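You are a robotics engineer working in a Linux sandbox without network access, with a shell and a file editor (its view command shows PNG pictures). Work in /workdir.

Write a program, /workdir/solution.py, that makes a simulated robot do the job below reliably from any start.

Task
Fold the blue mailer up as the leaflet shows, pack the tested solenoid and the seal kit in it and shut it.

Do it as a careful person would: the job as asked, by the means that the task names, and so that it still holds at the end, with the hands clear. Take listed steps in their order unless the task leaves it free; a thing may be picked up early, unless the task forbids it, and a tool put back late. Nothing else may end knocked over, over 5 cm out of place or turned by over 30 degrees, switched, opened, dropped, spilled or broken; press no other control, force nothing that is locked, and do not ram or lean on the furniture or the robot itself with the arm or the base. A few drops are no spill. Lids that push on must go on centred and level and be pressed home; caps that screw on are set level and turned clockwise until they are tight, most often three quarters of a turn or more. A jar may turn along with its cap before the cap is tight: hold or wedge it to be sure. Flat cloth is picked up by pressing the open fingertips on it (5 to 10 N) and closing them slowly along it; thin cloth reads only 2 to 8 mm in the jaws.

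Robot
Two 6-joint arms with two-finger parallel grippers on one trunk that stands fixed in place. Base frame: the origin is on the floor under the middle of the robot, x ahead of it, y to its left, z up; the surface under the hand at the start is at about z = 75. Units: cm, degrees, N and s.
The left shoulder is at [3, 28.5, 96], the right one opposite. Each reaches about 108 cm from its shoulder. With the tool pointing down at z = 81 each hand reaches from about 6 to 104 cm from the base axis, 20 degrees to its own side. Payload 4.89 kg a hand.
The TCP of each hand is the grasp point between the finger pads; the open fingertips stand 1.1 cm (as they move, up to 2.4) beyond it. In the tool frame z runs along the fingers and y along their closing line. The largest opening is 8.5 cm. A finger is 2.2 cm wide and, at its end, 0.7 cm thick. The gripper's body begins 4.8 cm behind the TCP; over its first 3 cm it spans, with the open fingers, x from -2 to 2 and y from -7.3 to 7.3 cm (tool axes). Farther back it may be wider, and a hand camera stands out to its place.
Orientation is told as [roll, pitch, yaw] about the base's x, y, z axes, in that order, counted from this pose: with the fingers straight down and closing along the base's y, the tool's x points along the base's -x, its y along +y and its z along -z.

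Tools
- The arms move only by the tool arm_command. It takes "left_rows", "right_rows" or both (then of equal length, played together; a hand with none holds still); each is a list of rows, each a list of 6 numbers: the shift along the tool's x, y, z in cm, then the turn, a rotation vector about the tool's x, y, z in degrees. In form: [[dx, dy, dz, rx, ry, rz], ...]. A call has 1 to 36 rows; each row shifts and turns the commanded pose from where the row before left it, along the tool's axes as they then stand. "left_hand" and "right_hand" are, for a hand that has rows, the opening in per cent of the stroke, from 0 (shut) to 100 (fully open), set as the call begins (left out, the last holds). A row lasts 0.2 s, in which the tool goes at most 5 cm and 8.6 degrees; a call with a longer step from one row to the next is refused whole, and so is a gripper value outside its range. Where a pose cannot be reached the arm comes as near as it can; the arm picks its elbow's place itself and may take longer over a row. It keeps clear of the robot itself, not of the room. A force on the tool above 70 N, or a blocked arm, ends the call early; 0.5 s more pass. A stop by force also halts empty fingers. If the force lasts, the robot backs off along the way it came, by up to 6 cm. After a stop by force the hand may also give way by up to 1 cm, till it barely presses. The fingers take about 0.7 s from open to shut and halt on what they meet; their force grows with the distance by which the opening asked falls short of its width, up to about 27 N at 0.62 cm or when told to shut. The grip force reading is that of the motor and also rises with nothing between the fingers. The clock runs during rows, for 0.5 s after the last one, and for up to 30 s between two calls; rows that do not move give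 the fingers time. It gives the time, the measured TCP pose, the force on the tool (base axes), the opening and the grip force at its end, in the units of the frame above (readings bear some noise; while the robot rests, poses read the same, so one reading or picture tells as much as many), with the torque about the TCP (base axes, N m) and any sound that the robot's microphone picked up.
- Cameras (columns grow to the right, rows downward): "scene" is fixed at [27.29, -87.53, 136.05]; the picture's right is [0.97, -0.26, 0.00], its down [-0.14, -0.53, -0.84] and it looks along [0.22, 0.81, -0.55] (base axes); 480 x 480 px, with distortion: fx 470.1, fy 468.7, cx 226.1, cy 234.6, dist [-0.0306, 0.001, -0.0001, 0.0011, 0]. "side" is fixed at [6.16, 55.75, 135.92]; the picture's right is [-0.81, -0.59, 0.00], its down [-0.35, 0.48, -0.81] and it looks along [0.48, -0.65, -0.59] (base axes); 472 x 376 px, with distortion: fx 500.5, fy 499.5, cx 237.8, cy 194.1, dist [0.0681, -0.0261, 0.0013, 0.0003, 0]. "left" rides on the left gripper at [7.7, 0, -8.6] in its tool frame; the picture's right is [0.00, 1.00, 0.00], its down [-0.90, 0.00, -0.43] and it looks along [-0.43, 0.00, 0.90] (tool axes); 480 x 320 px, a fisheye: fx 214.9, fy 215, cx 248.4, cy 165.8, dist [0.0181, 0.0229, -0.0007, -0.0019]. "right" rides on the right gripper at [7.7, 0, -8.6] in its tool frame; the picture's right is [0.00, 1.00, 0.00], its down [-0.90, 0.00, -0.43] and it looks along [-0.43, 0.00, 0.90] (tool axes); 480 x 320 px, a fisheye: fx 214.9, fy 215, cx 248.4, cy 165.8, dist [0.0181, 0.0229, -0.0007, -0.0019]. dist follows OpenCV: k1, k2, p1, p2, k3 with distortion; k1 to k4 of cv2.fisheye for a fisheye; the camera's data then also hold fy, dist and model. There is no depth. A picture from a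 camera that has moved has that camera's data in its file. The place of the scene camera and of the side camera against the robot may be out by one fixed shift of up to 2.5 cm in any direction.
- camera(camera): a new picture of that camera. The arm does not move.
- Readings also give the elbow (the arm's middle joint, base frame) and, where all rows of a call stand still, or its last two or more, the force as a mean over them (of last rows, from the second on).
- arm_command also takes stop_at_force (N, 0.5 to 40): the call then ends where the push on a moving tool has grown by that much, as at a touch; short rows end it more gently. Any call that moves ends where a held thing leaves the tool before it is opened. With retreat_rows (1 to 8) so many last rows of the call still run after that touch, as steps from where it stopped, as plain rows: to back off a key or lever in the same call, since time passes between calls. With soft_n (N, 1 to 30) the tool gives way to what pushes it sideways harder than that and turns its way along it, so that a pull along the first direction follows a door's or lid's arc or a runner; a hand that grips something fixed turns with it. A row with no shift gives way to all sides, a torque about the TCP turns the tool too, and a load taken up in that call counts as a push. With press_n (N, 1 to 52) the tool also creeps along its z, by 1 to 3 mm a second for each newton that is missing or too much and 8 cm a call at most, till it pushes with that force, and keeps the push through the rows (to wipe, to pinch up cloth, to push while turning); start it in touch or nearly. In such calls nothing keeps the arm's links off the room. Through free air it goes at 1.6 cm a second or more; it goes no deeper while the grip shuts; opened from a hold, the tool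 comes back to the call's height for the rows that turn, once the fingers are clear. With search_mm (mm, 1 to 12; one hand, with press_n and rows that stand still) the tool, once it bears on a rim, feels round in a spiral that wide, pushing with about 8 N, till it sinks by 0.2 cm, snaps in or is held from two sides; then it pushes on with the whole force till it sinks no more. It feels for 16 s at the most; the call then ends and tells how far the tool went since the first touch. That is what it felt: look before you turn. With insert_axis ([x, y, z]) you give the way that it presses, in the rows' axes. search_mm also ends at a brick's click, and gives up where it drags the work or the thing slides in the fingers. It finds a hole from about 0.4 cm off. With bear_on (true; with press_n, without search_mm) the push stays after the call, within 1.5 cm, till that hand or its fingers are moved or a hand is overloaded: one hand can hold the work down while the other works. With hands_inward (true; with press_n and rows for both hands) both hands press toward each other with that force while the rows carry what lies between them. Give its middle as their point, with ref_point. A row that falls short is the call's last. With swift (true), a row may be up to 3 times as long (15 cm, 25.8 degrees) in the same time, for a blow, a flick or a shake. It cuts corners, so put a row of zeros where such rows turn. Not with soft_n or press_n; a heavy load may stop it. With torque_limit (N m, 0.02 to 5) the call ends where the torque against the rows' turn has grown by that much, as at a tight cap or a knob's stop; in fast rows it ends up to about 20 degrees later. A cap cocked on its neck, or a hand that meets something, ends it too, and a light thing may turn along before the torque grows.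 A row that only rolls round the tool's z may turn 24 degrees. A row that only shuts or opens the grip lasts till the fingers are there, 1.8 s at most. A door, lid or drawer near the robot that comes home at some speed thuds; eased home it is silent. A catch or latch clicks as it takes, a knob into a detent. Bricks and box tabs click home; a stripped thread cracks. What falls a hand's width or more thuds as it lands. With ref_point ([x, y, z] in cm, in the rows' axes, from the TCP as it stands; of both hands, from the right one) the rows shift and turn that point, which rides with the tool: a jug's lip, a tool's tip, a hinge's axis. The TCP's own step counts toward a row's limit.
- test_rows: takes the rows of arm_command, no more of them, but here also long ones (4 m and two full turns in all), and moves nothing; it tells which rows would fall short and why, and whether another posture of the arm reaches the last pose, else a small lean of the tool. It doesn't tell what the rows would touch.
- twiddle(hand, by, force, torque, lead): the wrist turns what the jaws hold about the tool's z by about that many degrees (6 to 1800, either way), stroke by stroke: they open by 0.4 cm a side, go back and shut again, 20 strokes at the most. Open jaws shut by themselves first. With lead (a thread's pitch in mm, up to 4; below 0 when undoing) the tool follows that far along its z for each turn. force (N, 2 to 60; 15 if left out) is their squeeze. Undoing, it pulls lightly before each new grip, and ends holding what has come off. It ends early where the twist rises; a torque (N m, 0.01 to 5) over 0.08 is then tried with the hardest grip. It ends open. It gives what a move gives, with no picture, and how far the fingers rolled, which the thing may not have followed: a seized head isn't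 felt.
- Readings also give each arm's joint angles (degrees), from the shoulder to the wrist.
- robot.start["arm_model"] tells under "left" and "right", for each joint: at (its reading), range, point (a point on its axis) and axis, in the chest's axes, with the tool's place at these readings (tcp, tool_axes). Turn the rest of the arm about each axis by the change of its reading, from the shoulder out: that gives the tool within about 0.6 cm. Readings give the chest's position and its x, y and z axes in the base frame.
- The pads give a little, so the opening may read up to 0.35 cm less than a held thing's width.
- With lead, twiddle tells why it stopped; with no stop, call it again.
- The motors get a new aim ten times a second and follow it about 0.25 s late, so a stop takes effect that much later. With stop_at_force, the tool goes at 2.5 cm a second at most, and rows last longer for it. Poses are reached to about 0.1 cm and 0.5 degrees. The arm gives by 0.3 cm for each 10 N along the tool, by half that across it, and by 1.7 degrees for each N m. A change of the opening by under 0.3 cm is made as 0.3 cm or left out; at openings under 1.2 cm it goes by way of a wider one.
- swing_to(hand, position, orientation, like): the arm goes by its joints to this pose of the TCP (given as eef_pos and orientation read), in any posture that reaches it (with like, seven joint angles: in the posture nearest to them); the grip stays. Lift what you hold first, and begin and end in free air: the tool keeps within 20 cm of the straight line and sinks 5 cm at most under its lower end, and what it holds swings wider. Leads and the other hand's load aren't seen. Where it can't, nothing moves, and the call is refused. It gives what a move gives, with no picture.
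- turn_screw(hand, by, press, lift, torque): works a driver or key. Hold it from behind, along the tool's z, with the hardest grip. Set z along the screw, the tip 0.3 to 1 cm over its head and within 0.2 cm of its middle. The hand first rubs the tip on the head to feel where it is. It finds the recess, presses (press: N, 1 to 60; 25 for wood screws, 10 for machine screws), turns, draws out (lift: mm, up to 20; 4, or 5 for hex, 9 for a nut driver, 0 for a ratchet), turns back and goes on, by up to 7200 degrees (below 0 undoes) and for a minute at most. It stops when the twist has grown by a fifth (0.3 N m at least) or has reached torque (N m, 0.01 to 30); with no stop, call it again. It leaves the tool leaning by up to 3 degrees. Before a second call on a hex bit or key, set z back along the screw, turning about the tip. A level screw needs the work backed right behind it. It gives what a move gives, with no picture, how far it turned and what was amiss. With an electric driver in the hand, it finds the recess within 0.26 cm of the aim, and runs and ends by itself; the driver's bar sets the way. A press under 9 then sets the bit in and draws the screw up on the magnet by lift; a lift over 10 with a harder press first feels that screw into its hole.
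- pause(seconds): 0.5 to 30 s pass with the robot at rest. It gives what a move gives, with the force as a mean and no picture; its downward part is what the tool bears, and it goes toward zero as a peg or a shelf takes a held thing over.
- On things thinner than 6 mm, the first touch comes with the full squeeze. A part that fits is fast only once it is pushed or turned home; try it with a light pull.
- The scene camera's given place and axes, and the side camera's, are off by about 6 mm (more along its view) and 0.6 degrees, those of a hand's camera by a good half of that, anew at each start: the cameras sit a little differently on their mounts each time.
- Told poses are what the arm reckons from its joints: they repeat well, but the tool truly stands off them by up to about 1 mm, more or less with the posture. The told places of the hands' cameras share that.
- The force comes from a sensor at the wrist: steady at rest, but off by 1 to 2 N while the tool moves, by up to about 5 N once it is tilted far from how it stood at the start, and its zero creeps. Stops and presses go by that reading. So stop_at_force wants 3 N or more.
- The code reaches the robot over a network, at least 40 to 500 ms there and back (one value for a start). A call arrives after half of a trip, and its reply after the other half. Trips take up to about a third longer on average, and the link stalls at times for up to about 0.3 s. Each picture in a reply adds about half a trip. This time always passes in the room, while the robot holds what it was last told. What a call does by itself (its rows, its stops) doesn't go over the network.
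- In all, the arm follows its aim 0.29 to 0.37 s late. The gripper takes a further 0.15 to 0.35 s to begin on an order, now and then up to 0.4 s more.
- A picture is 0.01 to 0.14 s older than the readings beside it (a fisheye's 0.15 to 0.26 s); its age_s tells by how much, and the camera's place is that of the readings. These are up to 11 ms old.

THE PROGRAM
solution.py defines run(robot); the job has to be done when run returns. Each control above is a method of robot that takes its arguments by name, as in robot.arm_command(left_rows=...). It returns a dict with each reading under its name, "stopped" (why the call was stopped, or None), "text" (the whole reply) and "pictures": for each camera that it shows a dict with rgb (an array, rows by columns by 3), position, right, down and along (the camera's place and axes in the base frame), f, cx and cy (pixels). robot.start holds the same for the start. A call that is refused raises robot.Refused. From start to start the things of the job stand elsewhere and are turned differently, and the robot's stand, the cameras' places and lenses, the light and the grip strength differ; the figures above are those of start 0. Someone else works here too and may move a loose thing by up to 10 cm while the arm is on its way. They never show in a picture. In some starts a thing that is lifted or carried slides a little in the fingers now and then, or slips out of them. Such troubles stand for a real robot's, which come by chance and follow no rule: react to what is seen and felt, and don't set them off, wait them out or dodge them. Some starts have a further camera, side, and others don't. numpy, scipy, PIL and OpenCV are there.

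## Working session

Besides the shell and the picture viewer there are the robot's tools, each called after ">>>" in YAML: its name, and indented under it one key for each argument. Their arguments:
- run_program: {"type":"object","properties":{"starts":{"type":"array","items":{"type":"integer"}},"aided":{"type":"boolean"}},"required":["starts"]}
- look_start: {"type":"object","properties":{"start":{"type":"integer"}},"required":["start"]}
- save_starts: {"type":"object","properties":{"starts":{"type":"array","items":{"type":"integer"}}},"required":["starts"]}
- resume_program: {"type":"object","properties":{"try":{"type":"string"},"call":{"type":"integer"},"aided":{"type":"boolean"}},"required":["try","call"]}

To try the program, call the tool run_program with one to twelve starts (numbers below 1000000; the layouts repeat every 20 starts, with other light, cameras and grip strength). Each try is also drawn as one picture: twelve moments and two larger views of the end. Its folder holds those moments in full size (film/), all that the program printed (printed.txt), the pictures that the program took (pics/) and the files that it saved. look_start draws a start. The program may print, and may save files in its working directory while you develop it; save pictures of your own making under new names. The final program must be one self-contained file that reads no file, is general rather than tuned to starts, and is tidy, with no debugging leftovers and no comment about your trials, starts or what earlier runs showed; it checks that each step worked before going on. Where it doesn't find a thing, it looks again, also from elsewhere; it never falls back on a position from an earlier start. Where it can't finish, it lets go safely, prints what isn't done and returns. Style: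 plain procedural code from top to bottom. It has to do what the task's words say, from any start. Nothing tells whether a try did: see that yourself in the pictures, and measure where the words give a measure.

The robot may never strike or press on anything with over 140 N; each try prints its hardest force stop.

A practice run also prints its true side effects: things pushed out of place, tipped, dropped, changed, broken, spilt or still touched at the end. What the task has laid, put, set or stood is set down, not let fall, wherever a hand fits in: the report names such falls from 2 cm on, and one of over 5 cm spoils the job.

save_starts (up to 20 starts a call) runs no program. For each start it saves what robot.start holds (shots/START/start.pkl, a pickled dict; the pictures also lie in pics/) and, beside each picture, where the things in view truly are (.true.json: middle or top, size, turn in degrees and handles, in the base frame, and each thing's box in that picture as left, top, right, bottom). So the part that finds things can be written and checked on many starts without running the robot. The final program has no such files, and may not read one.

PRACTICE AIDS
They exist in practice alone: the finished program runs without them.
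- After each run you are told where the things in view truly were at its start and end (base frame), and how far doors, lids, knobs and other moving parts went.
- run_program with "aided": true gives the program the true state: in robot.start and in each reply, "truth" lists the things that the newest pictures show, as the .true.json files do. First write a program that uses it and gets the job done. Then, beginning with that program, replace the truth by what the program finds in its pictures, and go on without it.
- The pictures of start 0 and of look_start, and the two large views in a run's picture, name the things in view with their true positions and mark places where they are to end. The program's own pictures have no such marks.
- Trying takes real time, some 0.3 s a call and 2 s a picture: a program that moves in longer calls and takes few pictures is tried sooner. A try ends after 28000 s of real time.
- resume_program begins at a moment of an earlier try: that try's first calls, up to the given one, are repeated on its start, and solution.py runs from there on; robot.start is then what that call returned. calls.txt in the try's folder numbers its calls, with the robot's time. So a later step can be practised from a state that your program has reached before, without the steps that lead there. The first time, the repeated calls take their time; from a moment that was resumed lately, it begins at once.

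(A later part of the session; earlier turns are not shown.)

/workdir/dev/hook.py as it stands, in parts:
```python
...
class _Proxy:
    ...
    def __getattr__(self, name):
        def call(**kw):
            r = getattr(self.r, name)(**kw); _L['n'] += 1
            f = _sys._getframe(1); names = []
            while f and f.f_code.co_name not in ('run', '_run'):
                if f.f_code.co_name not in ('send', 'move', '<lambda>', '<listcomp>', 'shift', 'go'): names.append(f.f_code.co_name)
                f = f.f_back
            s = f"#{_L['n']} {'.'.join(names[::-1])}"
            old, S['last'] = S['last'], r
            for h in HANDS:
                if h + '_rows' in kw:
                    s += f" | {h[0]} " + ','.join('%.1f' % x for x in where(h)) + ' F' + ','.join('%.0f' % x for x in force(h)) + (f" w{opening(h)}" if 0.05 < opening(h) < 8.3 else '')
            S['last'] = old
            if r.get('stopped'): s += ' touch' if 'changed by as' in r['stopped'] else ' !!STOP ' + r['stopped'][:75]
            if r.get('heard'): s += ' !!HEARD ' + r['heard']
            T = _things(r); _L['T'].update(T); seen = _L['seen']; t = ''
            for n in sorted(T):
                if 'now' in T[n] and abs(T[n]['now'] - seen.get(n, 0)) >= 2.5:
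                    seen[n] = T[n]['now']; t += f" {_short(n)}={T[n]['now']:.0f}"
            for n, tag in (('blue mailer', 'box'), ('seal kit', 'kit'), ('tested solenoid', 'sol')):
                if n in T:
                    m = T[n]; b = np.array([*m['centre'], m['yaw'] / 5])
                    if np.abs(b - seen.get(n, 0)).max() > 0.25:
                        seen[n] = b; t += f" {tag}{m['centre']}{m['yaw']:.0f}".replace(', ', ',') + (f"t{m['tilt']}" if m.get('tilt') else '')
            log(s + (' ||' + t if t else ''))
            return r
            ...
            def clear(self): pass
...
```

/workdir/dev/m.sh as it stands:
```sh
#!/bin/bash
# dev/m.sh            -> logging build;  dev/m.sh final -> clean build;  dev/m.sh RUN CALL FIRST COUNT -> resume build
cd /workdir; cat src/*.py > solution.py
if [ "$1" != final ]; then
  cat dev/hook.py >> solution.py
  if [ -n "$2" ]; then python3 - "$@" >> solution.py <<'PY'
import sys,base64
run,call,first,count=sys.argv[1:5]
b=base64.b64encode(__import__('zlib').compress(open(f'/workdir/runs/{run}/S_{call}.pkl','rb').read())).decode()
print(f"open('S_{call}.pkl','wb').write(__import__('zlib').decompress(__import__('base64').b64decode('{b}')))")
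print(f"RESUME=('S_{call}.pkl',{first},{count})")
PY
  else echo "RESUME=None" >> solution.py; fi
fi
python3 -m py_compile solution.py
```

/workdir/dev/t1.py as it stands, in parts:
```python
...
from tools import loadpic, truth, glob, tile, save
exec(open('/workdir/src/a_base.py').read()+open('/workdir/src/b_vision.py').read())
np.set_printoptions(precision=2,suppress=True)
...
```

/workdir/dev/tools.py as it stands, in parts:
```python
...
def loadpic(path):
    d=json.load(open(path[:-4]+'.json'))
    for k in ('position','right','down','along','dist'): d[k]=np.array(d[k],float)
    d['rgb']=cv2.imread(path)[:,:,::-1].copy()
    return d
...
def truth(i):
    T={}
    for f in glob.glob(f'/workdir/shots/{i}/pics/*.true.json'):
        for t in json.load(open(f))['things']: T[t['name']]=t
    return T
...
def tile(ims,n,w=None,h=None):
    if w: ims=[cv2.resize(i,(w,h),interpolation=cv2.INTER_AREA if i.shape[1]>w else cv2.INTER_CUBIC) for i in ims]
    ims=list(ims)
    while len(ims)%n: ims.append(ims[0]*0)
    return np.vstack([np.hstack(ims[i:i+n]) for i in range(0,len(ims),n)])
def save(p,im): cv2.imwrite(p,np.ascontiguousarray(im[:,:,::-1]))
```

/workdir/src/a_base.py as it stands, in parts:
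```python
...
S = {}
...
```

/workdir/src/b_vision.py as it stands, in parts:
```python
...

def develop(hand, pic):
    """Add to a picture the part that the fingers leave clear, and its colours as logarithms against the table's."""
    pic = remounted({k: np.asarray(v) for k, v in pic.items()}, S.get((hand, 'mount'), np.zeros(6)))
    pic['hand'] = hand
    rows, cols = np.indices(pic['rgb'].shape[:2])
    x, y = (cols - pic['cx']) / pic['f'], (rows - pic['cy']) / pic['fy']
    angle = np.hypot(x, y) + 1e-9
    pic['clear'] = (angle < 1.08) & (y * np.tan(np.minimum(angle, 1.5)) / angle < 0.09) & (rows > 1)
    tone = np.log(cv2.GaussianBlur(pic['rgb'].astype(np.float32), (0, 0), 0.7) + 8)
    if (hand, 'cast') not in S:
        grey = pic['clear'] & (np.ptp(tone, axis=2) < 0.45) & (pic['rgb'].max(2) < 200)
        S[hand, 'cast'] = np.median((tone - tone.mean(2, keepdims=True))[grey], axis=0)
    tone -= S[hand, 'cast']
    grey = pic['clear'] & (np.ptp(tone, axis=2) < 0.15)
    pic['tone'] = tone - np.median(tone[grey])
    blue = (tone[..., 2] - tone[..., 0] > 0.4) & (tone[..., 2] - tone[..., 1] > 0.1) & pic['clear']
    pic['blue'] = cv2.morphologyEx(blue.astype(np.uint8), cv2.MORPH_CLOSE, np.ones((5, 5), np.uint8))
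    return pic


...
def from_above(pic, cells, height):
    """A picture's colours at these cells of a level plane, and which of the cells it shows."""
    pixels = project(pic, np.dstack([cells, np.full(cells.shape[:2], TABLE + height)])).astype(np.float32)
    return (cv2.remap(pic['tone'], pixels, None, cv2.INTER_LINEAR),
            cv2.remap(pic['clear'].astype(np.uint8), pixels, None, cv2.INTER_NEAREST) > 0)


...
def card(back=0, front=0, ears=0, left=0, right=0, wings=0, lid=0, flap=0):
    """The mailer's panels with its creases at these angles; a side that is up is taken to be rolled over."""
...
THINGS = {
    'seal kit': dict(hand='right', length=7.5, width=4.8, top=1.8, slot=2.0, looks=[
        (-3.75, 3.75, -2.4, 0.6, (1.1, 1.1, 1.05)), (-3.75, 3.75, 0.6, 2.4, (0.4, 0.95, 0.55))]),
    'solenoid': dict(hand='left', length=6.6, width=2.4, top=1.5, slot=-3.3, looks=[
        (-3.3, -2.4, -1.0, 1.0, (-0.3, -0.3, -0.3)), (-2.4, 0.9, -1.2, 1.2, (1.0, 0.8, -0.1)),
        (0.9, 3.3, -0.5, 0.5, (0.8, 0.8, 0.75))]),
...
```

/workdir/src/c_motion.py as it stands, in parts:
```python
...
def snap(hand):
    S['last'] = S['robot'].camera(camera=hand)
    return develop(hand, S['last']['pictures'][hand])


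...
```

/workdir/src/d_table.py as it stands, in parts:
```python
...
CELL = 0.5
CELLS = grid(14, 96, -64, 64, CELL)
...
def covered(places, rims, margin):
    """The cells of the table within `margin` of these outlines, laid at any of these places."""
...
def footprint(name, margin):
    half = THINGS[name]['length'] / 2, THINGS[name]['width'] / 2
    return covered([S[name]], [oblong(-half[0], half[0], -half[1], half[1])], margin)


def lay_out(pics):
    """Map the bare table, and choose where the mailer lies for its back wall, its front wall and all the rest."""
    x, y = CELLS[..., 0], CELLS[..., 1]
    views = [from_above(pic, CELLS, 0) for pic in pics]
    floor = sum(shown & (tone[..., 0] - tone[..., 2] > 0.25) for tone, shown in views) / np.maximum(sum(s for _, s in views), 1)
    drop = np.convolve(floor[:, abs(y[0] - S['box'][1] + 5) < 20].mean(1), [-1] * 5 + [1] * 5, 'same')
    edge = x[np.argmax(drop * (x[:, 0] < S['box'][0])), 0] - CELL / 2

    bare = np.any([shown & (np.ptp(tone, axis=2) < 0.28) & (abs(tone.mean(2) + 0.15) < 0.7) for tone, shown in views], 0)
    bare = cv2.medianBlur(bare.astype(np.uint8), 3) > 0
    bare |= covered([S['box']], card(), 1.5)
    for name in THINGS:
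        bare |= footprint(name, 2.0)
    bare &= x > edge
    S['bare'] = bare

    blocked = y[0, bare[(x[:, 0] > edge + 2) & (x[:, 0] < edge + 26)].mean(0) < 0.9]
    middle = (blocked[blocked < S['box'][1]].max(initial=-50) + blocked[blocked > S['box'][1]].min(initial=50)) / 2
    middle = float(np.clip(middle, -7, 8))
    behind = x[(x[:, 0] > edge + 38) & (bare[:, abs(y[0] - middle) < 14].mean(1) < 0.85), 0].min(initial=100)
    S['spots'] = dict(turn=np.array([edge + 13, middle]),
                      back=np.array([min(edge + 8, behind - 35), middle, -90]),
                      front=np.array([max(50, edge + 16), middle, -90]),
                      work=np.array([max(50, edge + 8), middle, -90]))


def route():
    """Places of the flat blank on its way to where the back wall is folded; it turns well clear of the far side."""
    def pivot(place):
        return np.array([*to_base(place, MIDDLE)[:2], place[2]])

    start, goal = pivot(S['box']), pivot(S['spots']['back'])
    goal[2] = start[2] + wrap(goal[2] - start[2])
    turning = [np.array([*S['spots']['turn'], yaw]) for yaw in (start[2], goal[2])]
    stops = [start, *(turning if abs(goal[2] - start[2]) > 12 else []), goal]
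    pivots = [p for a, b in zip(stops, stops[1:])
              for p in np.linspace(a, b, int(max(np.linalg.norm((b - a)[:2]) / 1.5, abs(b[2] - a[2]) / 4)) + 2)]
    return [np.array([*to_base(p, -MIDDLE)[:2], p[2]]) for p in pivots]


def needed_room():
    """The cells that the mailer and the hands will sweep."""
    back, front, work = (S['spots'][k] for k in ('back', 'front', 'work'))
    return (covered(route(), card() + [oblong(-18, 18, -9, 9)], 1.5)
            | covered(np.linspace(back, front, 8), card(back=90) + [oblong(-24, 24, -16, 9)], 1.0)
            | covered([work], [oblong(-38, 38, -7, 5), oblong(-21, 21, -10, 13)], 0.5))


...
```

View /workdir/v/a.png

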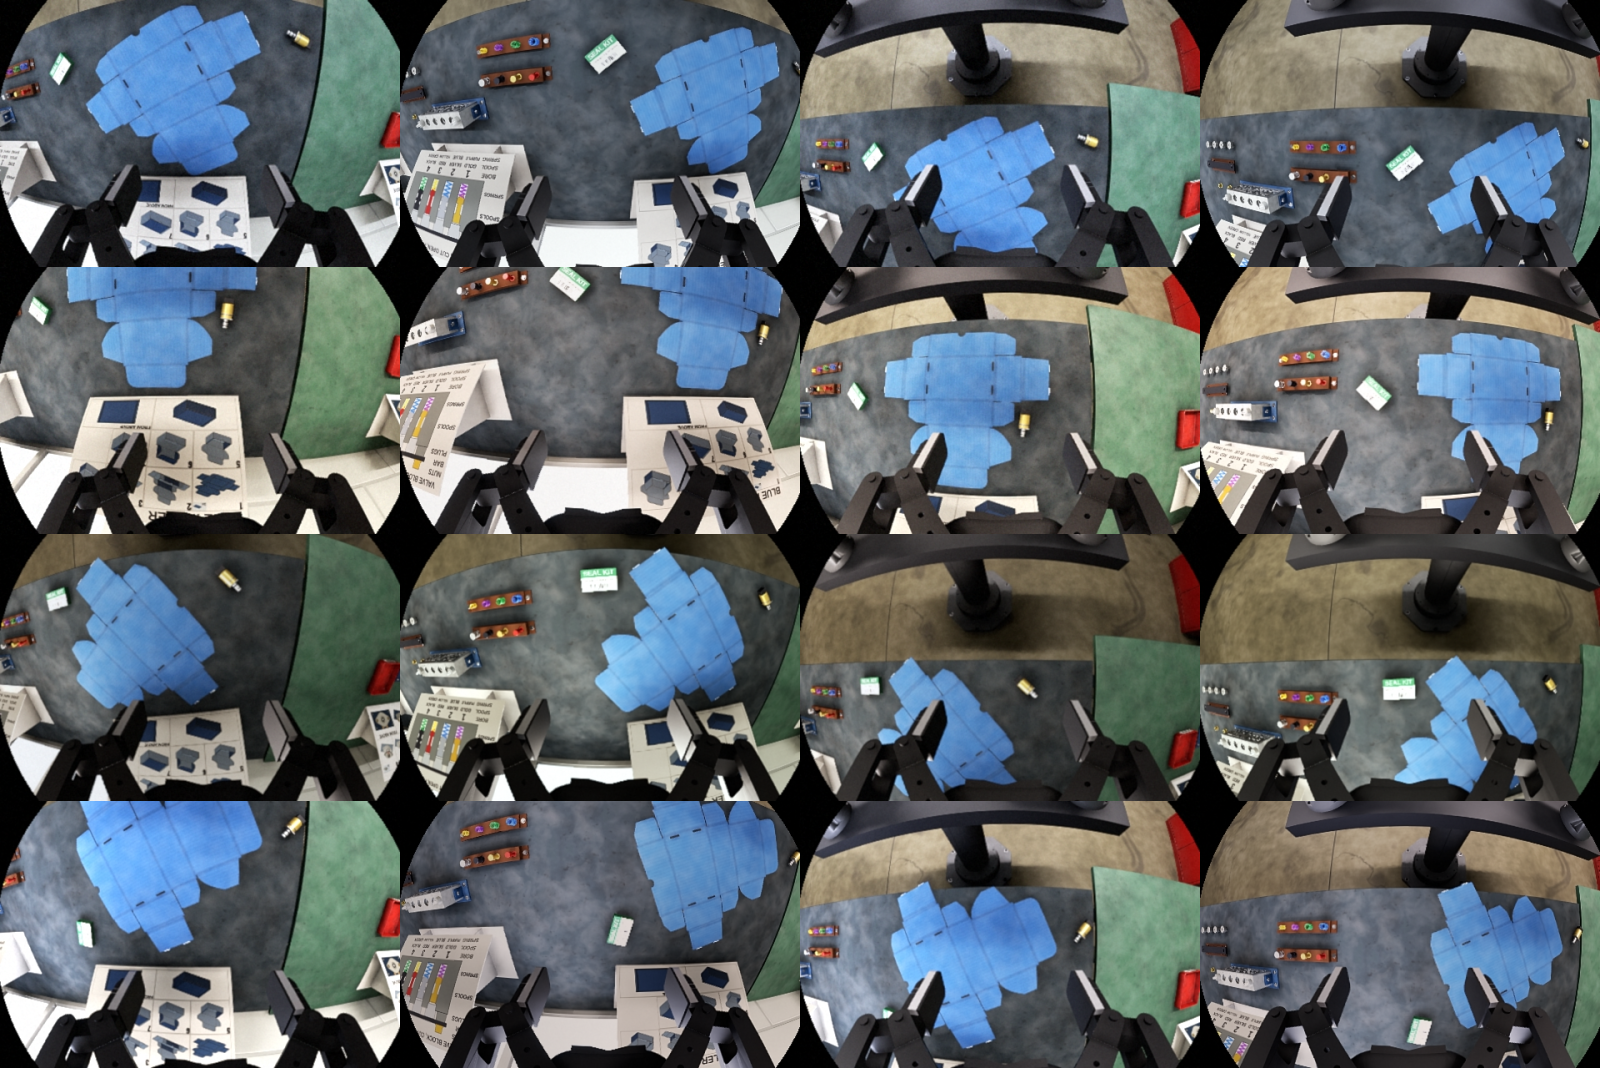

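```bash
cd /workdir; cat > dev/t2.py <<'E'
import sys,time; sys.path.insert(0,'/workdir/dev')
from tools import loadpic, truth, glob, tile, save
exec(''.join(open(f'/workdir/src/{n}.py').read() for n in ('a_base','b_vision','c_motion','d_table')))
np.set_printoptions(precision=2,suppress=True)
ims=[]
for s in (21,22,23,26,29,30,35,37,38,39):
    S.clear(); T=truth(s%20)
    pics=[develop('left' if 'left' in f else 'right',loadpic(f)) for f in sorted(glob.glob(f'/workdir/runs/039_start{s}/pics/00[1-9]*.png'))]
    S['box']=np.array([*T['blue mailer']['centre'][:2],T['blue mailer']['yaw']])
    for n,k,d in (('seal kit','seal kit',0),('solenoid','tested solenoid',90)):
        S[n]=np.array([*T[k]['centre'][:2],T[k]['yaw']+d])
    sp=[t for n,t in T.items() if 'blue' in n and 'spring' in n][0]['centre']
    lay_out(pics)
    out=[]
    for p in pics:
        tone,shown=from_above(p,CELLS,0)
        g=shown&(CELLS[...,1]>sp[1]+84)&(CELLS[...,1]<sp[1]+92)&(CELLS[...,0]>sp[0]-5)&(CELLS[...,0]<sp[0]+15)
        t=shown&(CELLS[...,1]>sp[1]+8)&(CELLS[...,1]<sp[1]+14)&(CELLS[...,0]>sp[0]+12)&(CELLS[...,0]<sp[0]+25)
        out.append((np.median(tone[g],0) if g.any() else None, np.median(tone[t],0) if t.any() else None))
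    print(s,sp,S['spots']['turn'],S['spots']['back'],out[0],out[3])
    ims.append(np.dstack([S['bare']*120,needed_room()*120,(footprint('solenoid',0)|footprint('seal kit',0))*255]).astype(np.uint8)[::-1,::-1])
save('/workdir/v/a.png',tile(ims,4))
E
python3 dev/t2.py
```

```text
21 [51.0, -35.1, 76.7] [54.25  8.  ] [ 46.5   8.  -90. ] (array([0.43, 0.61, 0.42], dtype=float32), array([0.27, 0.24, 0.24], dtype=float32)) (array([0.4 , 0.61, 0.41], dtype=float32), None)
22 [36.0, -40.1, 76.7] [38.75  6.25] [ 33.75   6.25 -90.  ] (array([0.44, 0.57, 0.4 ], dtype=float32), array([0.38, 0.36, 0.4 ], dtype=float32)) (array([0.28, 0.44, 0.24], dtype=float32), array([0.17, 0.16, 0.16], dtype=float32))
23 [56.0, -40.1, 76.7] [59.25  6.25] [ 49.5    6.25 -90.  ] (array([0.24, 0.46, 0.26], dtype=float32), array([0.75, 0.71, 0.73], dtype=float32)) (array([0.21, 0.45, 0.23], dtype=float32), None)
26 [46.0, -40.1, 76.7] [48.75  1.75] [ 43.75   1.75 -90.  ] (array([0.47, 0.6 , 0.4 ], dtype=float32), array([0.68, 0.66, 0.73], dtype=float32)) (array([0.33, 0.51, 0.23], dtype=float32), None)Traceback (most recent call last):
  File "/workdir/dev/t2.py", line 12, in <module>
    sp=[t for n,t in T.items() if 'blue' in n and 'spring' in n][0]['centre']
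       ~~~~~~~~~~~~~~~~~~~~~~~~~~~~~~~~~~~~~~~~~~~~~~~~~~~~~~~~~^^^
IndexError: list index out of range
```

```bash
cd /workdir; python3 - <<'E'
import re
p='src/d_table.py'; s=open(p).read()
a=s.index("    edge = x[np.argmax(drop"); b=s.index("def route():")
s=s[:a]+'''    edge = x[np.argmax(drop * (x[:, 0] < S['box'][0])), 0] - 1.5 * CELL

    def plain(tone):
        green = cv2.GaussianBlur(tone[..., 1] - (tone[..., 0] + tone[..., 2]) / 2, (0, 0), 1.5)
        return (np.ptp(tone, axis=2) < 0.28) & (green < 0.08) & (abs(tone.mean(2)) < 0.85)

    votes = sum(shown * (plain(tone) - 0.4) for tone, shown in views)
    bare = cv2.medianBlur((votes > 0).astype(np.uint8), 3) > 0
    bare |= covered([S['box']], card(), 1.5)
    for name in THINGS:
        bare |= footprint(name, 2.0)
    S['bare'] = bare & (x > edge)

    blocked = y[0, bare[(x[:, 0] > edge + 2) & (x[:, 0] < edge + 26)].mean(0) < 0.88]
    middle = (blocked[blocked < S['box'][1]].max(initial=-50) + blocked[blocked > S['box'][1]].min(initial=50)) / 2
    middle = float(np.clip(middle, -7, 8))
    S['spots'] = dict(turn=np.array([edge + 13, middle]),
                      back=np.array([edge + 8, middle, -90]),
                      front=np.array([max(50, edge + 16), middle, -90]),
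                      work=np.array([max(50, edge + 8), middle, -90]))


'''+s[b:]
open(p,'w').write(s)
p='dev/t2.py'; s=open(p).read()
a=s.index("    sp=[t for"); b=s.index("    ims.append")
s=s[:a]+"    lay_out(pics); print(s,S['spots']['back'])\n"+s[b:]
open(p,'w').write(s)
E
python3 dev/t2.py
```

```text
21 [ 48.75   6.75 -90.  ]
22 [ 33.25   2.   -90.  ]
23 [ 53.75   2.   -90.  ]
26 [ 43.25   2.   -90.  ]
29 [ 43.75   7.   -90.  ]
30 [ 53.75   2.   -90.  ]
35 [ 53.25  -7.   -90.  ]
37 [ 32.75  -7.   -90.  ]
38 [ 53.25   7.5  -90.  ]
39 [ 34.25  -7.   -90.  ]
```

View /workdir/v/a.png

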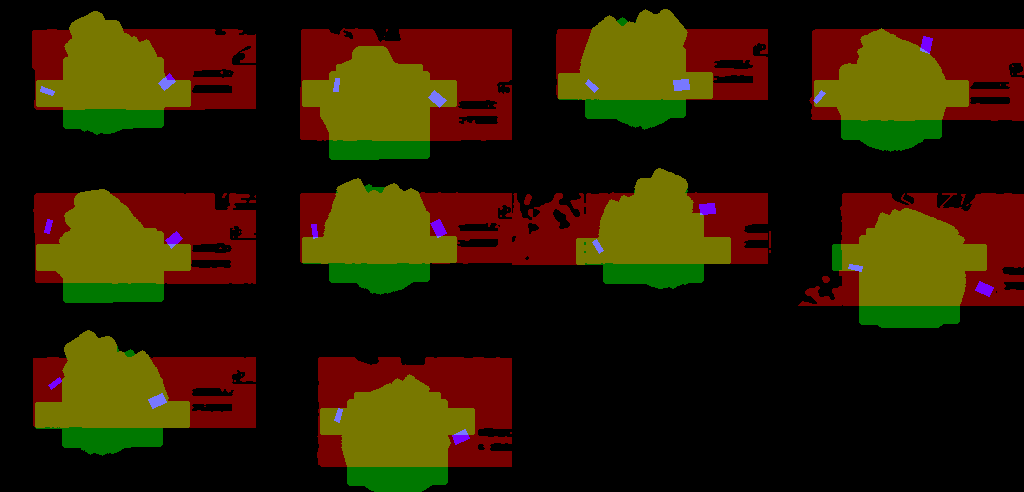

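```bash
cd /workdir; python3 - <<'E'
p='src/b_vision.py'; s=open(p).read()
s=s.replace("""        grey = pic['clear'] & (np.ptp(tone, axis=2) < 0.45) & (pic['rgb'].max(2) < 200)
""","""        grey = pic['clear'] & (np.ptp(tone, axis=2) < 0.45) & (pic['rgb'].max(2) < 200)
        green = greenness(tone)
        grey &= green < np.percentile(green[grey], 15) + 0.08
""")
s=s.replace("""def develop(hand, pic):""","""def greenness(tone):
    return cv2.GaussianBlur(tone[..., 1] - (tone[..., 0] + tone[..., 2]) / 2, (0, 0), 1.5)


def develop(hand, pic):""")
open(p,'w').write(s)
p='src/d_table.py'; s=open(p).read()
s=s.replace("""        green = cv2.GaussianBlur(tone[..., 1] - (tone[..., 0] + tone[..., 2]) / 2, (0, 0), 1.5)
        return (np.ptp(tone, axis=2) < 0.28) & (green < 0.08) & (abs(tone.mean(2)) < 0.85)
""","""        return (np.ptp(tone, axis=2) < 0.28) & (greenness(tone) < 0.08) & (abs(tone.mean(2)) < 0.85)
""")
open(p,'w').write(s)
E
python3 dev/t2.py; dev/m.sh
```

```text
21 [ 48.75   6.75 -90.  ]
22 [ 33.25   1.75 -90.  ]
23 [ 53.75   2.   -90.  ]
26 [ 43.25   1.75 -90.  ]
29 [ 43.75   7.   -90.  ]
30 [ 53.75   2.   -90.  ]
35 [ 53.25  -7.   -90.  ]
37 [ 32.75  -7.   -90.  ]
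38 [ 53.25   7.25 -90.  ]
39 [ 34.25  -7.   -90.  ]
```

View /workdir/v/a.png

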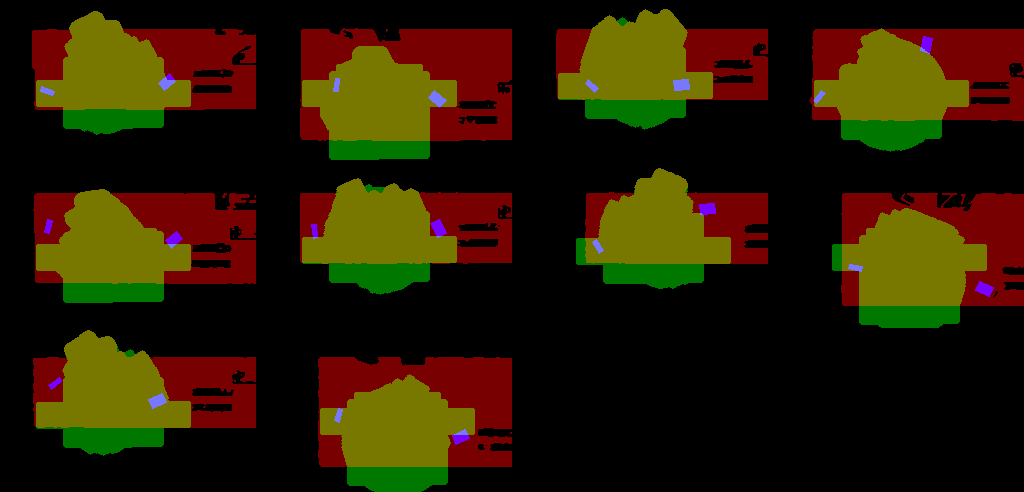

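>>> run_program:
  starts: [14]
  aided: true

```text
start 14: the program crashed; ended at 11 s after 11 calls; force stops 0; side effects: none; picture: runs/040_start14/film.png
truly, at the start (base frame, cm): blue mailer middle [53.2, -4.6, 75.1], turned -94.0 degrees; tested solenoid middle [44.4, 29.2, 76.2], turned -102.0 degrees; blue mailer inside top [53.6, -4.6, 75.3], turned -94.0 degrees; seal kit middle [63.7, -27.4, 75.9], turned 180.0 degrees; red spool middle [53.5, -45.1, 77.6], turned -90.0 degrees; gold spool middle [53.5, -49.7, 77.5], turned -90.0 degrees; blue mailer left inner wall middle [54.5, 15.1, 75.1], turned to 0.0 degrees (shut 90.0, open 0.0); black spool middle [53.5, -54.3, 77.4], turned -90.0 degrees; blue mailer left wall top middle [54.3, 11.5, 75.1], turned to 0.0 degrees (shut 90.0, open 0.0); blue mailer left outer wall middle [54.0, 8.0, 75.1], turned to -0.0 degrees (shut 90.0, open 0.0); blue spring middle [46.0, -45.1, 76.7], turned -90.0 degrees; blue mailer left front ear middle [45.2, 7.4, 75.1], turned to -0.0 degrees (shut 90.0, open 0.0); blue mailer right inner wall middle [52.0, -24.3, 75.1], turned to 0.0 degrees (shut 90.0, open 0.0); blue mailer left back ear middle [62.7, 6.3, 75.1], turned to 0.0 degrees (shut 90.0, open 0.0); silver spool middle [53.5, -58.9, 77.3], turned -90.0 degrees; green spring middle [46.0, -49.7, 76.6], turned -90.0 degrees
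truly, at the end (base frame, cm): blue mailer middle [53.2, -4.6, 75.1], turned -94.0 degrees; tested solenoid middle [44.4, 29.2, 76.2], turned -102.0 degrees; blue mailer inside top [53.6, -4.6, 75.3], turned -94.0 degrees; seal kit middle [63.7, -27.4, 75.9], turned 180.0 degrees; blue mailer right back ear middle [61.3, -16.6, 75.1], turned to 0.0 degrees (shut 90.0, open 0.0); blue mailer left back ear middle [62.7, 6.3, 75.1], turned to 0.0 degrees (shut 90.0, open 0.0); blue mailer left wall top middle [54.3, 11.5, 75.1], turned to 0.0 degrees (shut 90.0, open 0.0); blue mailer left outer wall middle [54.0, 8.0, 75.1], turned to -0.0 degrees (shut 90.0, open 0.0); blue mailer right lid wing middle [70.2, -16.3, 75.1], turned to 0.0 degrees (shut 90.0, open 0.0); blue mailer left inner wall middle [54.5, 15.1, 75.1], turned to 0.0 degrees (shut 90.0, open 0.0); blue mailer right wall top middle [52.2, -20.8, 75.1], turned to 0.0 degrees (shut 90.0, open 0.0); blue mailer right outer wall middle [52.5, -17.2, 75.1], turned to -0.0 degrees (shut 90.0, open 0.0); blue mailer right inner wall middle [52.0, -24.3, 75.1], turned to 0.0 degrees (shut 90.0, open 0.0); blue mailer left lid wing middle [71.5, 4.9, 75.1], turned to 0.0 degrees (shut 90.0, open 0.0); blue mailer back wall middle [62.1, -5.2, 75.1], turned to -0.0 degrees (shut 90.0, open 0.0); blue mailer lid middle [70.9, -5.7, 75.1], turned to -0.0 degrees (shut 90.0, open 0.0)
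truly, parts that move: blue mailer left inner wall turns from 90 (shut) to 0 (open) degrees: 0 at the start, 0 to 0 on the way, 0 at the end; blue mailer left wall top turns from 90 (shut) to 0 (open) degrees: 0 at the start, 0 to 0 on the way, 0 at the end; blue mailer left outer wall turns from 90 (shut) to 0 (open) degrees: -0 at the start, -0 to -0 on the way, -0 at the end; blue mailer left front ear turns from 90 (shut) to 0 (open) degrees: -0 at the start, -0 to -0 on the way, -0 at the end; blue mailer right inner wall turns from 90 (shut) to 0 (open) degrees: 0 at the start, 0 to 0 on the way, 0 at the end; blue mailer left back ear turns from 90 (shut) to 0 (open) degrees: 0 at the start, 0 to 0 on the way, 0 at the end; blue mailer left lid wing turns from 90 (shut) to 0 (open) degrees: 0 at the start, 0 to 0 on the way, 0 at the end; blue mailer right back ear turns from 90 (shut) to 0 (open) degrees: 0 at the start, 0 to 0 on the way, 0 at the end
Traceback (most recent call last):
  File "solution.py", line 1172, in run
    _run(_Proxy(robot))
    ~~~~^^^^^^^^^^^^^^^
  File "solution.py", line 1093, in run
    step()
    ~~~~^^
  File "solution.py", line 1157, in f
    try: step()
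         ~~~~^^
  File "solution.py", line 735, in line_up
    look()
    ~~~~^^
  File "solution.py", line 504, in look
    lift_hands()
    ~~~~~~~~~~^^
  File "solution.py", line 493, in lift_hands
    if measured(hand)[0][2] < TABLE + 30:
       ~~~~~~~~^^^^^^
  File "solution.py", line 340, in measured
    turn = Rotation.from_euler('xyz', S['last'][hand + '_orientation'], degrees=True).as_matrix()
                                      ~~~~~~~~~^^^^^^^^^^^^^^^^^^^^^^^
KeyError: 'left_orientation'
```

```bash
cd /workdir; python3 - <<'E'
p='src/c_motion.py'; s=open(p).read()
s=s.replace("""    S['last'] = S['robot'].camera(camera=hand)
    return develop(hand, S['last']['pictures'][hand])""","""    return develop(hand, S['robot'].camera(camera=hand)['pictures'][hand])""")
open(p,'w').write(s)
E
cat runs/040_start14/log.txt; ls runs/040_start14/pics; dev/m.sh
```

```text
== find the mailer and the things to pack 0
#1 f.take_stock.survey.lift_hands.rise | l -15.8,-1.2,27.6 F0,-0,0 || box[53.2,-4.6,75.1]-94 kit[63.7,-27.4,75.9]180 sol[44.4,29.2,76.2]-102
#2 f.take_stock.survey.lift_hands.rise | r 39.1,11.3,27.6 F-0,-0,0
#3 f.take_stock.survey.view_from | l -19.0,7.1,30.6 F-0,-0,0 | r 18.9,7.1,30.6 F0,0,1
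#4 f.take_stock.survey.view_from.snap
#5 f.take_stock.survey.view_from.snap
#6 f.take_stock.survey.view_from | l -19.0,-4.0,30.8 F1,0,-0 | r 19.0,-4.1,30.9 F-1,-1,-1
#7 f.take_stock.survey.view_from.snap
#8 f.take_stock.survey.view_from.snap
  @@ mailer [ 53.72  -4.35 -93.59] err [0.52 0.25 0.41] mech [1.8 4.6 4. ] {} 0.968
#9 f.take_stock.view_from | l -10.2,7.1,21.7 F-0,-0,-0 | r 19.9,7.1,21.6 F0,0,0
#10 f.take_stock.view_from.snap
#11 f.take_stock.view_from.snap
  @@ mailer [ 53.43  -4.66 -93.98] err [ 0.23 -0.06  0.02] mech [1.8 4.6 4. ] {} 0.961
  @@ cal err [0.15 0.05 0.47] [ 0.03 -0.28 -0.43  0.   -0.19 -0.17] [-0.1  -0.09 -0.59  0.12 -0.07 -0.03]
  @@ seal kit 0.87 [  63.8  -27.5 -180. ]
  @@ solenoid 0.68 [ 44.5  29.3 -12. ]
  @@ spots {'turn': array([48.75, -2.5 ]), 'back': array([ 43.75,  -2.5 , -90.  ]), 'front': array([ 51.75,  -2.5 , -90.  ]), 'work': array([ 50. ,  -2.5, -90. ])}
== line up the blank 11
000_left.json
000_left.png
000_right.json
000_right.png
000_scene.json
000_scene.png
000_side.json
000_side.png
004_left.json
004_left.png
005_right.json
005_right.png
008_left.json
008_left.png
009_right.json
009_right.png
011_left.json
011_left.png
012_right.json
012_right.png
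```

>>> run_program:
  starts: [14]
  aided: true

```text
start 14: the program ran to its end; ended at 296 s after 127 calls; force stops 0; side effects: post box is still touched; picture: runs/041_start14/film.png
truly, at the start (base frame, cm): blue mailer middle [53.2, -4.6, 75.1], turned -94.0 degrees; tested solenoid middle [44.4, 29.2, 76.2], turned -102.0 degrees; blue mailer inside top [53.6, -4.6, 75.3], turned -94.0 degrees; seal kit middle [63.7, -27.4, 75.9], turned 180.0 degrees; red spool middle [53.5, -45.1, 77.6], turned -90.0 degrees; gold spool middle [53.5, -49.7, 77.5], turned -90.0 degrees; blue mailer left inner wall middle [54.5, 15.1, 75.1], turned to 0.0 degrees (shut 90.0, open 0.0); black spool middle [53.5, -54.3, 77.4], turned -90.0 degrees; blue mailer left wall top middle [54.3, 11.5, 75.1], turned to 0.0 degrees (shut 90.0, open 0.0); blue mailer left outer wall middle [54.0, 8.0, 75.1], turned to -0.0 degrees (shut 90.0, open 0.0); blue spring middle [46.0, -45.1, 76.7], turned -90.0 degrees; blue mailer left front ear middle [45.2, 7.4, 75.1], turned to -0.0 degrees (shut 90.0, open 0.0); blue mailer right inner wall middle [52.0, -24.3, 75.1], turned to 0.0 degrees (shut 90.0, open 0.0); blue mailer left back ear middle [62.7, 6.3, 75.1], turned to 0.0 degrees (shut 90.0, open 0.0); silver spool middle [53.5, -58.9, 77.3], turned -90.0 degrees; green spring middle [46.0, -49.7, 76.6], turned -90.0 degrees
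truly, at the end (base frame, cm): blue mailer middle [53.9, -1.6, 75.1], turned -89.0 degrees; tested solenoid middle [61.8, 29.5, 76.2], turned -90.0 degrees; blue mailer inside top [54.3, -1.6, 75.3], turned -89.0 degrees; seal kit middle [69.0, -28.6, 75.9], turned -180.0 degrees; blue mailer front wall middle [45.1, -1.8, 75.2], turned to 0.1 degrees (shut 90.0, open 0.0); blue mailer back wall middle [60.2, -1.4, 78.4], turned to 78.9 degrees (shut 90.0, open 0.0); blue mailer right outer wall middle [54.3, -14.2, 75.2], turned to 0.2 degrees (shut 90.0, open 0.0); blue mailer right back ear middle [61.6, -12.6, 78.0], turned to -28.1 degrees (shut 90.0, open 0.0); blue mailer left front ear middle [44.9, 9.7, 75.2], turned to 0.4 degrees (shut 90.0, open 0.0); blue mailer lid middle [61.9, -1.4, 86.9], turned to 0.3 degrees (shut 90.0, open 0.0); blue mailer right front ear middle [45.5, -13.3, 75.2], turned to 0.8 degrees (shut 90.0, open 0.0); blue mailer right wall top middle [54.4, -17.7, 75.2], turned to -0.6 degrees (shut 90.0, open 0.0); blue mailer right lid wing middle [62.1, -12.0, 86.9], turned to 0.1 degrees (shut 90.0, open 0.0); blue mailer left outer wall middle [53.6, 11.0, 75.1], turned to 0.0 degrees (shut 90.0, open 0.0); blue mailer left back ear middle [61.1, 9.8, 78.0], turned to -30.1 degrees (shut 90.0, open 0.0); blue mailer right inner wall middle [54.4, -21.3, 75.2], turned to 0.6 degrees (shut 90.0, open 0.0)
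truly, parts that move: blue mailer left inner wall turns from 90 (shut) to 0 (open) degrees: 0 at the start, 0 to 0.2 on the way, 0.2 at the end; blue mailer left wall top turns from 90 (shut) to 0 (open) degrees: 0 at the start, 0 to 0.1 on the way, 0.1 at the end; blue mailer left outer wall turns from 90 (shut) to 0 (open) degrees: -0 at the start, -0 to 0.1 on the way, 0 at the end; blue mailer left front ear turns from 90 (shut) to 0 (open) degrees: -0 at the start, -0 to 0.4 on the way, 0.4 at the end; blue mailer right inner wall turns from 90 (shut) to 0 (open) degrees: 0 at the start, 0 to 0.7 on the way, 0.6 at the end; blue mailer left back ear turns from 90 (shut) to 0 (open) degrees: 0 at the start, -76.4 to 0 on the way, -30.1 at the end; blue mailer right back ear turns from 90 (shut) to 0 (open) degrees: 0 at the start, -76.4 to 0.1 on the way, -28.1 at the end; blue mailer right lid wing turns from 90 (shut) to 0 (open) degrees: 0 at the start, 0 to 0.1 on the way, 0.1 at the end
Could not fold the front wall up: the edge of the card was not found
```

```bash
cd /workdir; sed -i "s/not in ('send', 'move',/not in ('f', 'send', 'move',/" dev/hook.py; sed 's/ f\./ /' runs/041_start14/log.txt | sed -n '17,200p' | grep -v snap | cut -c1-190
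```

```text
  @@ solenoid 0.68 [ 44.5  29.3 -12. ]
  @@ spots {'turn': array([48.75, -2.75]), 'back': array([ 43.75,  -2.75, -90.  ]), 'front': array([ 51.75,  -2.75, -90.  ]), 'work': array([ 50.  ,  -2.75, -90.  ])}
== line up the blank 11
#12 line_up.look.lift_hands.rise | l -15.3,7.8,27.6 F0,0,-0
#13 line_up.look.lift_hands.rise | r 14.8,9.7,27.6 F0,0,-1
#14 line_up.look.view_from | l -19.2,3.7,30.5 F0,0,0 | r 18.6,6.0,30.6 F0,0,-0
  @@ mailer [ 53.35  -4.5  -93.63] err [0.15 0.1  0.37] mech [0.17 0.   0.46] {} 0.970
#17 line_up.make_room.pick | r 22.4,12.2,10.0 F0,1,1
  @@ seal kit 0.87 [  63.75  -27.55 -180.  ]
#19 line_up.make_room.pick | r 22.3,12.0,4.9 F0,0,1 w8.01
#20 line_up.make_room.pick.approach | r 22.3,12.0,0.1 F0,1,1 w8.01
#21 line_up.make_room.pick.grip | r 22.3,12.0,0.2 F0,0,1 w4.68
#22 line_up.make_room.pick | r 22.3,12.0,3.2 F0,0,0 w4.68 || kit[63.7,-27.6,78.9]180
#23 line_up.make_room.carry | r 22.9,17.4,3.1 F0,1,0 w4.68 || kit[69.0,-28.6,78.8]-180t1
#24 line_up.make_room.set_down | r 22.9,17.4,1.1 F0,1,1 w4.68 || kit[69.0,-28.6,76.8]-180t1
#25 line_up.make_room.set_down.feel | r 23.0,17.4,0.2 F0,1,1 w4.68 touch || kit[69.0,-28.6,75.9]-180
#26 line_up.make_room.set_down.grip | r 23.0,17.4,0.2 F1,1,1 w5.67
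#27 line_up.make_room.set_down | r 23.0,17.4,3.1 F0,1,0 w5.67
#28 line_up.make_room.set_down.rise | r 22.9,17.3,11.7 F0,0,0 w5.67
#29 line_up.make_room.rise | r 22.9,17.4,27.6 F1,1,0 w5.67
#30 line_up.make_room.pick | l -33.2,-10.8,10.2 F1,0,0
  @@ solenoid 0.70 [ 45.   29.4 -12. ]
#32 line_up.make_room.pick | l -33.2,-10.3,5.2 F-0,-1,0 w5.64
#33 line_up.make_room.pick.approach | l -33.3,-10.3,0.4 F-1,-0,1 w5.64
#34 line_up.make_room.pick.grip | l -33.3,-10.3,0.4 F-1,-0,1 w2.39 || sol[44.4,29.5,76.2]-101
#35 line_up.make_room.pick | l -33.3,-10.3,3.4 F0,-0,-1 w2.39 || sol[44.4,29.5,79.2]-101
#36 line_up.make_room.carry | l -34.4,7.1,3.4 F-0,-1,-0 w2.39 || sol[61.8,29.4,79.2]-90
#37 line_up.make_room.set_down | l -34.4,7.2,1.5 F-0,-0,-1 w2.39 || sol[61.9,29.4,77.3]-90
#38 line_up.make_room.set_down.feel | l -34.5,7.2,0.4 F0,-0,1 w2.39 touch || sol[61.8,29.5,76.2]-90
#39 line_up.make_room.set_down.grip | l -34.5,7.2,0.4 F0,-1,1 w3.2
#40 line_up.make_room.set_down | l -34.5,7.2,3.4 F-0,-0,-0 w3.2
#41 line_up.make_room.set_down.rise | l -34.4,7.1,11.6 F1,-0,0 w3.2
#42 line_up.make_room.rise | l -34.4,7.1,27.6 F0,0,-0 w3.2
#43 line_up.slide | l -16.3,-7.3,9.9 F0,-0,0 | r 16.2,7.3,10.0 F0,0,0
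#44 line_up.slide | l -16.3,-7.3,0.8 F0,0,0
#45 line_up.slide.feel | l -16.3,-7.3,-0.0 F0,1,0 touch
#46 line_up.slide | r 16.3,7.3,0.7 F0,0,-0
#47 line_up.slide.feel | r 16.3,7.2,0.0 F-0,0,1 touch
#48 line_up.slide | l -15.3,-6.4,-0.0 F-3,-1,1 | r 15.4,6.3,0.1 F3,1,0
#49 line_up.slide | l -16.0,-16.9,0.0 F-2,-1,1 | r 13.8,-2.4,0.0 F2,1,-0 || box[43.8,-2.8,75.2]-90
#50 line_up.slide | l -15.7,-6.8,10.0 F-0,-0,-0 | r 15.7,6.8,10.0 F0,0,-0
#51 line_up.look.lift_hands.rise | l -15.7,-6.9,27.6 F0,-0,-1
#52 line_up.look.lift_hands.rise | r 15.7,6.8,27.6 F0,0,-0
#53 line_up.look.view_from | l -19.0,4.8,30.6 F-0,-0,0 | r 19.1,4.8,30.6 F0,0,-1
  @@ mailer [ 43.91  -2.65 -90.26] err [ 0.11  0.15 -0.26] mech [-0.05  0.05  0.  ] {} 0.970
== fold the back wall up 55
#56 back_wall.hold | r 2.1,-0.8,10.7 F0,1,1
#57 back_wall.hold.approach | r 2.0,-0.9,-0.1 F0,1,1
#58 back_wall.hold.bear | r 2.1,-0.9,-0.8 F0,1,2 touch
#59 back_wall.hold.bear.press | r 2.0,-0.8,-0.8 F3,-2,31
#60 back_wall.pry | l 0.0,30.8,10.0 F-0,-0,0
#61 back_wall.pry.approach | l 0.1,31.0,0.7 F-0,-0,-0
#62 back_wall.pry.feel | l 0.0,31.0,-0.0 F0,-0,0 touch
#63 back_wall.pry | l 0.1,30.9,0.0 F0,-0,-0
#64 back_wall.pry.feel | l 0.0,30.0,0.1 F-0,2,0 touch
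#65 back_wall.pry.press | l -0.1,29.9,0.1 F-0,16,0
#66 back_wall.pry.press | l -0.1,29.8,1.2 F-2,17,1 || LID=3
#67 back_wall.pry.press | l -0.1,29.6,2.3 F-2,17,1 || TF=7
#68 back_wall.pry.press | l -0.1,29.4,3.3 F-1,20,3 || LID=7 TF=13
#69 back_wall.pry.press | l -0.1,28.2,4.1 F-2,13,8 || LID=-0 TF=44
#70 back_wall.pry.press | l -0.1,27.4,4.8 F-3,12,12 || TF=54
#71 back_wall.pry.press | l -0.1,26.3,5.5 F-4,10,14 || TF=67
#72 back_wall.pry | l -0.0,26.8,5.1 F-0,0,0 || TF=32
#73 back_wall.pry.rise | l -0.0,26.9,7.2 F0,-0,0
#74 back_wall | l 0.0,26.3,10.4 F-0,-0,-0 w5.95
#75 back_wall | l -0.0,26.4,2.3 F0,-0,-0 w5.95
#76 back_wall | l -0.0,23.9,2.3 F-0,2,0 w6.01 || TF=38
#77 back_wall.grip | l -0.0,23.6,2.2 F1,-6,1 w0.29 || TF=67
#78 back_wall.feel | l -0.0,23.6,1.8 F0,-2,2 w0.29 touch
#79 back_wall.let_go | r 2.0,-0.9,-0.1 F0,1,0
#80 back_wall.let_go.rise | r 2.0,-0.9,9.6 F0,1,0
#81 back_wall.hold | r 17.7,0.1,10.7 F-0,-1,0
#82 back_wall.hold.approach | r 17.6,0.1,0.1 F0,-1,1 || TF=69
#83 back_wall.hold.bear | r 17.5,0.1,-0.6 F-0,-1,2 touch
#84 back_wall.hold.bear.press | r 17.6,0.1,-0.8 F-1,-5,25
#85 back_wall | l -0.0,-8.6,13.0 F0,-4,6 w0.29 || BW=134 LID=8 TF=-17
#86 back_wall | l 0.0,9.4,18.9 F0,1,8 w0.31 || BW=72 TF=24
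#87 back_wall.grip | l -0.0,9.3,18.9 F-0,-0,1 w2.99 || BW=77 LID=2 TF=6
#88 back_wall.rise | l -0.0,9.4,25.3 F-0,-0,-0 w2.99 || BW=65
#89 back_wall | l -0.0,9.0,4.7 F0,0,-1 || BW=82
#90 back_wall.overfold | l 0.0,1.8,4.4 F-0,4,4 || BW=138 LBE=-4 RBE=-4
#91 back_wall.overfold | l -0.0,1.3,3.9 F-0,6,10 || BW=143 LBE=-12 RBE=-12
#92 back_wall.overfold | l 0.0,1.3,3.5 F-1,0,20 || BW=147 LBE=-21 RBE=-21
#93 back_wall.overfold | l 0.0,1.3,3.1 F0,-0,29 || BW=150 LBE=-31 RBE=-31
#94 back_wall.overfold | l 0.1,1.2,2.6 F-0,-3,37 || BW=155 LBE=-47 RBE=-47
#95 back_wall.overfold | l 0.1,1.1,1.9 F-1,-7,41 || BW=163 LBE=-76 RBE=-76
#96 back_wall.overfold | l -0.1,7.6,5.5 F0,-0,0 || BW=94 LBE=-37 RBE=-37
#97 back_wall | l -0.1,12.6,7.4 F0,1,-0
#98 back_wall | l -20.0,12.7,7.4 F1,1,0
#99 back_wall.let_go | r 17.6,0.1,0.5 F-0,-1,1
#100 back_wall.let_go.rise | r 17.6,0.1,9.7 F0,-0,-0
#101 back_wall.look.lift_hands.rise | l -20.0,12.7,27.9 F0,-0,-1
#102 back_wall.look.lift_hands.rise | r 17.6,0.1,27.7 F-0,-0,0
#103 back_wall.look.view_from | l -19.0,4.7,30.5 F-0,0,0 | r 19.0,4.8,30.6 F-0,0,-0
  @@ mailer [ 44.06  -2.61 -90.16] err [ 0.16  0.09 -0.16] mech [ 0.01  0.05 -0.26] {'back': 95, 'flap': 6} 0.955
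== slide the mailer back 105
#106 push_back.slide | l -16.3,-7.3,10.0 F-0,0,0 | r 16.2,-7.3,10.1 F-0,0,0
#107 push_back.slide | l -16.3,-7.4,0.8 F0,-0,-0
#108 push_back.slide.feel | l -16.3,-7.4,-0.0 F0,0,1 touch
#109 push_back.slide | r 16.2,-7.3,0.7 F0,1,0
#110 push_back.slide.feel | r 16.2,-7.3,0.0 F0,1,0 touch
#111 push_back.slide | l -15.3,-6.3,-0.0 F-2,-1,-0 | r 15.3,-6.3,0.1 F1,1,-0 || box[44.2,-2.6,75.1]-90
#112 push_back.slide | l -15.2,1.4,0.0 F-3,-0,0 | r 15.4,1.5,0.1 F3,0,-0 || box[51.9,-2.8,75.1]-90
#113 push_back.slide | l -15.7,-6.8,10.0 F-0,1,-0 | r 15.7,-6.8,10.0 F-0,1,-0
#114 push_back.look.lift_hands.rise | l -15.8,-6.7,27.6 F0,0,-0 || BW=90
#115 push_back.look.lift_hands.rise | r 15.8,-6.8,27.6 F-0,1,-1
#116 push_back.look.view_from | l -19.1,4.7,30.6 F0,0,-0 | r 19.0,4.9,30.5 F-0,0,-0
  @@ mailer [ 51.99  -2.54 -89.95] err [0.09 0.16 0.05] mech [-0.15 -0.05  0.  ] {'back': 91} 0.957
== fold the front wall up 118
#119 front_wall.hold | r 1.2,2.6,12.4 F2,-1,8 || BW=84 TF=30 box[52.0,-2.0,75.2]-91
#120 front_wall.hold.approach | r 1.0,2.5,1.4 F-0,-1,2 || BW=77 LBE=-30 RBE=-25 TF=71 box[53.9,-1.6,75.2]-89
#121 front_wall.hold.bear | r 1.0,2.5,0.6 F-1,-0,3 touch || RBE=-28
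#122 front_wall.hold.bear.press | r 1.0,2.5,0.5 F2,-6,32
#123 front_wall.pry | l -2.6,-14.1,10.0 F0,0,-0
#124 front_wall.pry.approach | l -2.5,-14.0,0.7 F0,1,-0
#125 front_wall.pry.feel | l -2.4,-14.2,-0.0 F-0,-0,0 touch
#126 front_wall.pry | l -2.5,-13.9,0.0 F-0,0,-0
#127 front_wall.pry.feel | l -2.5,-12.2,0.0 F-0,-0,-0
  !!SETBACK the edge of the card was not found
```

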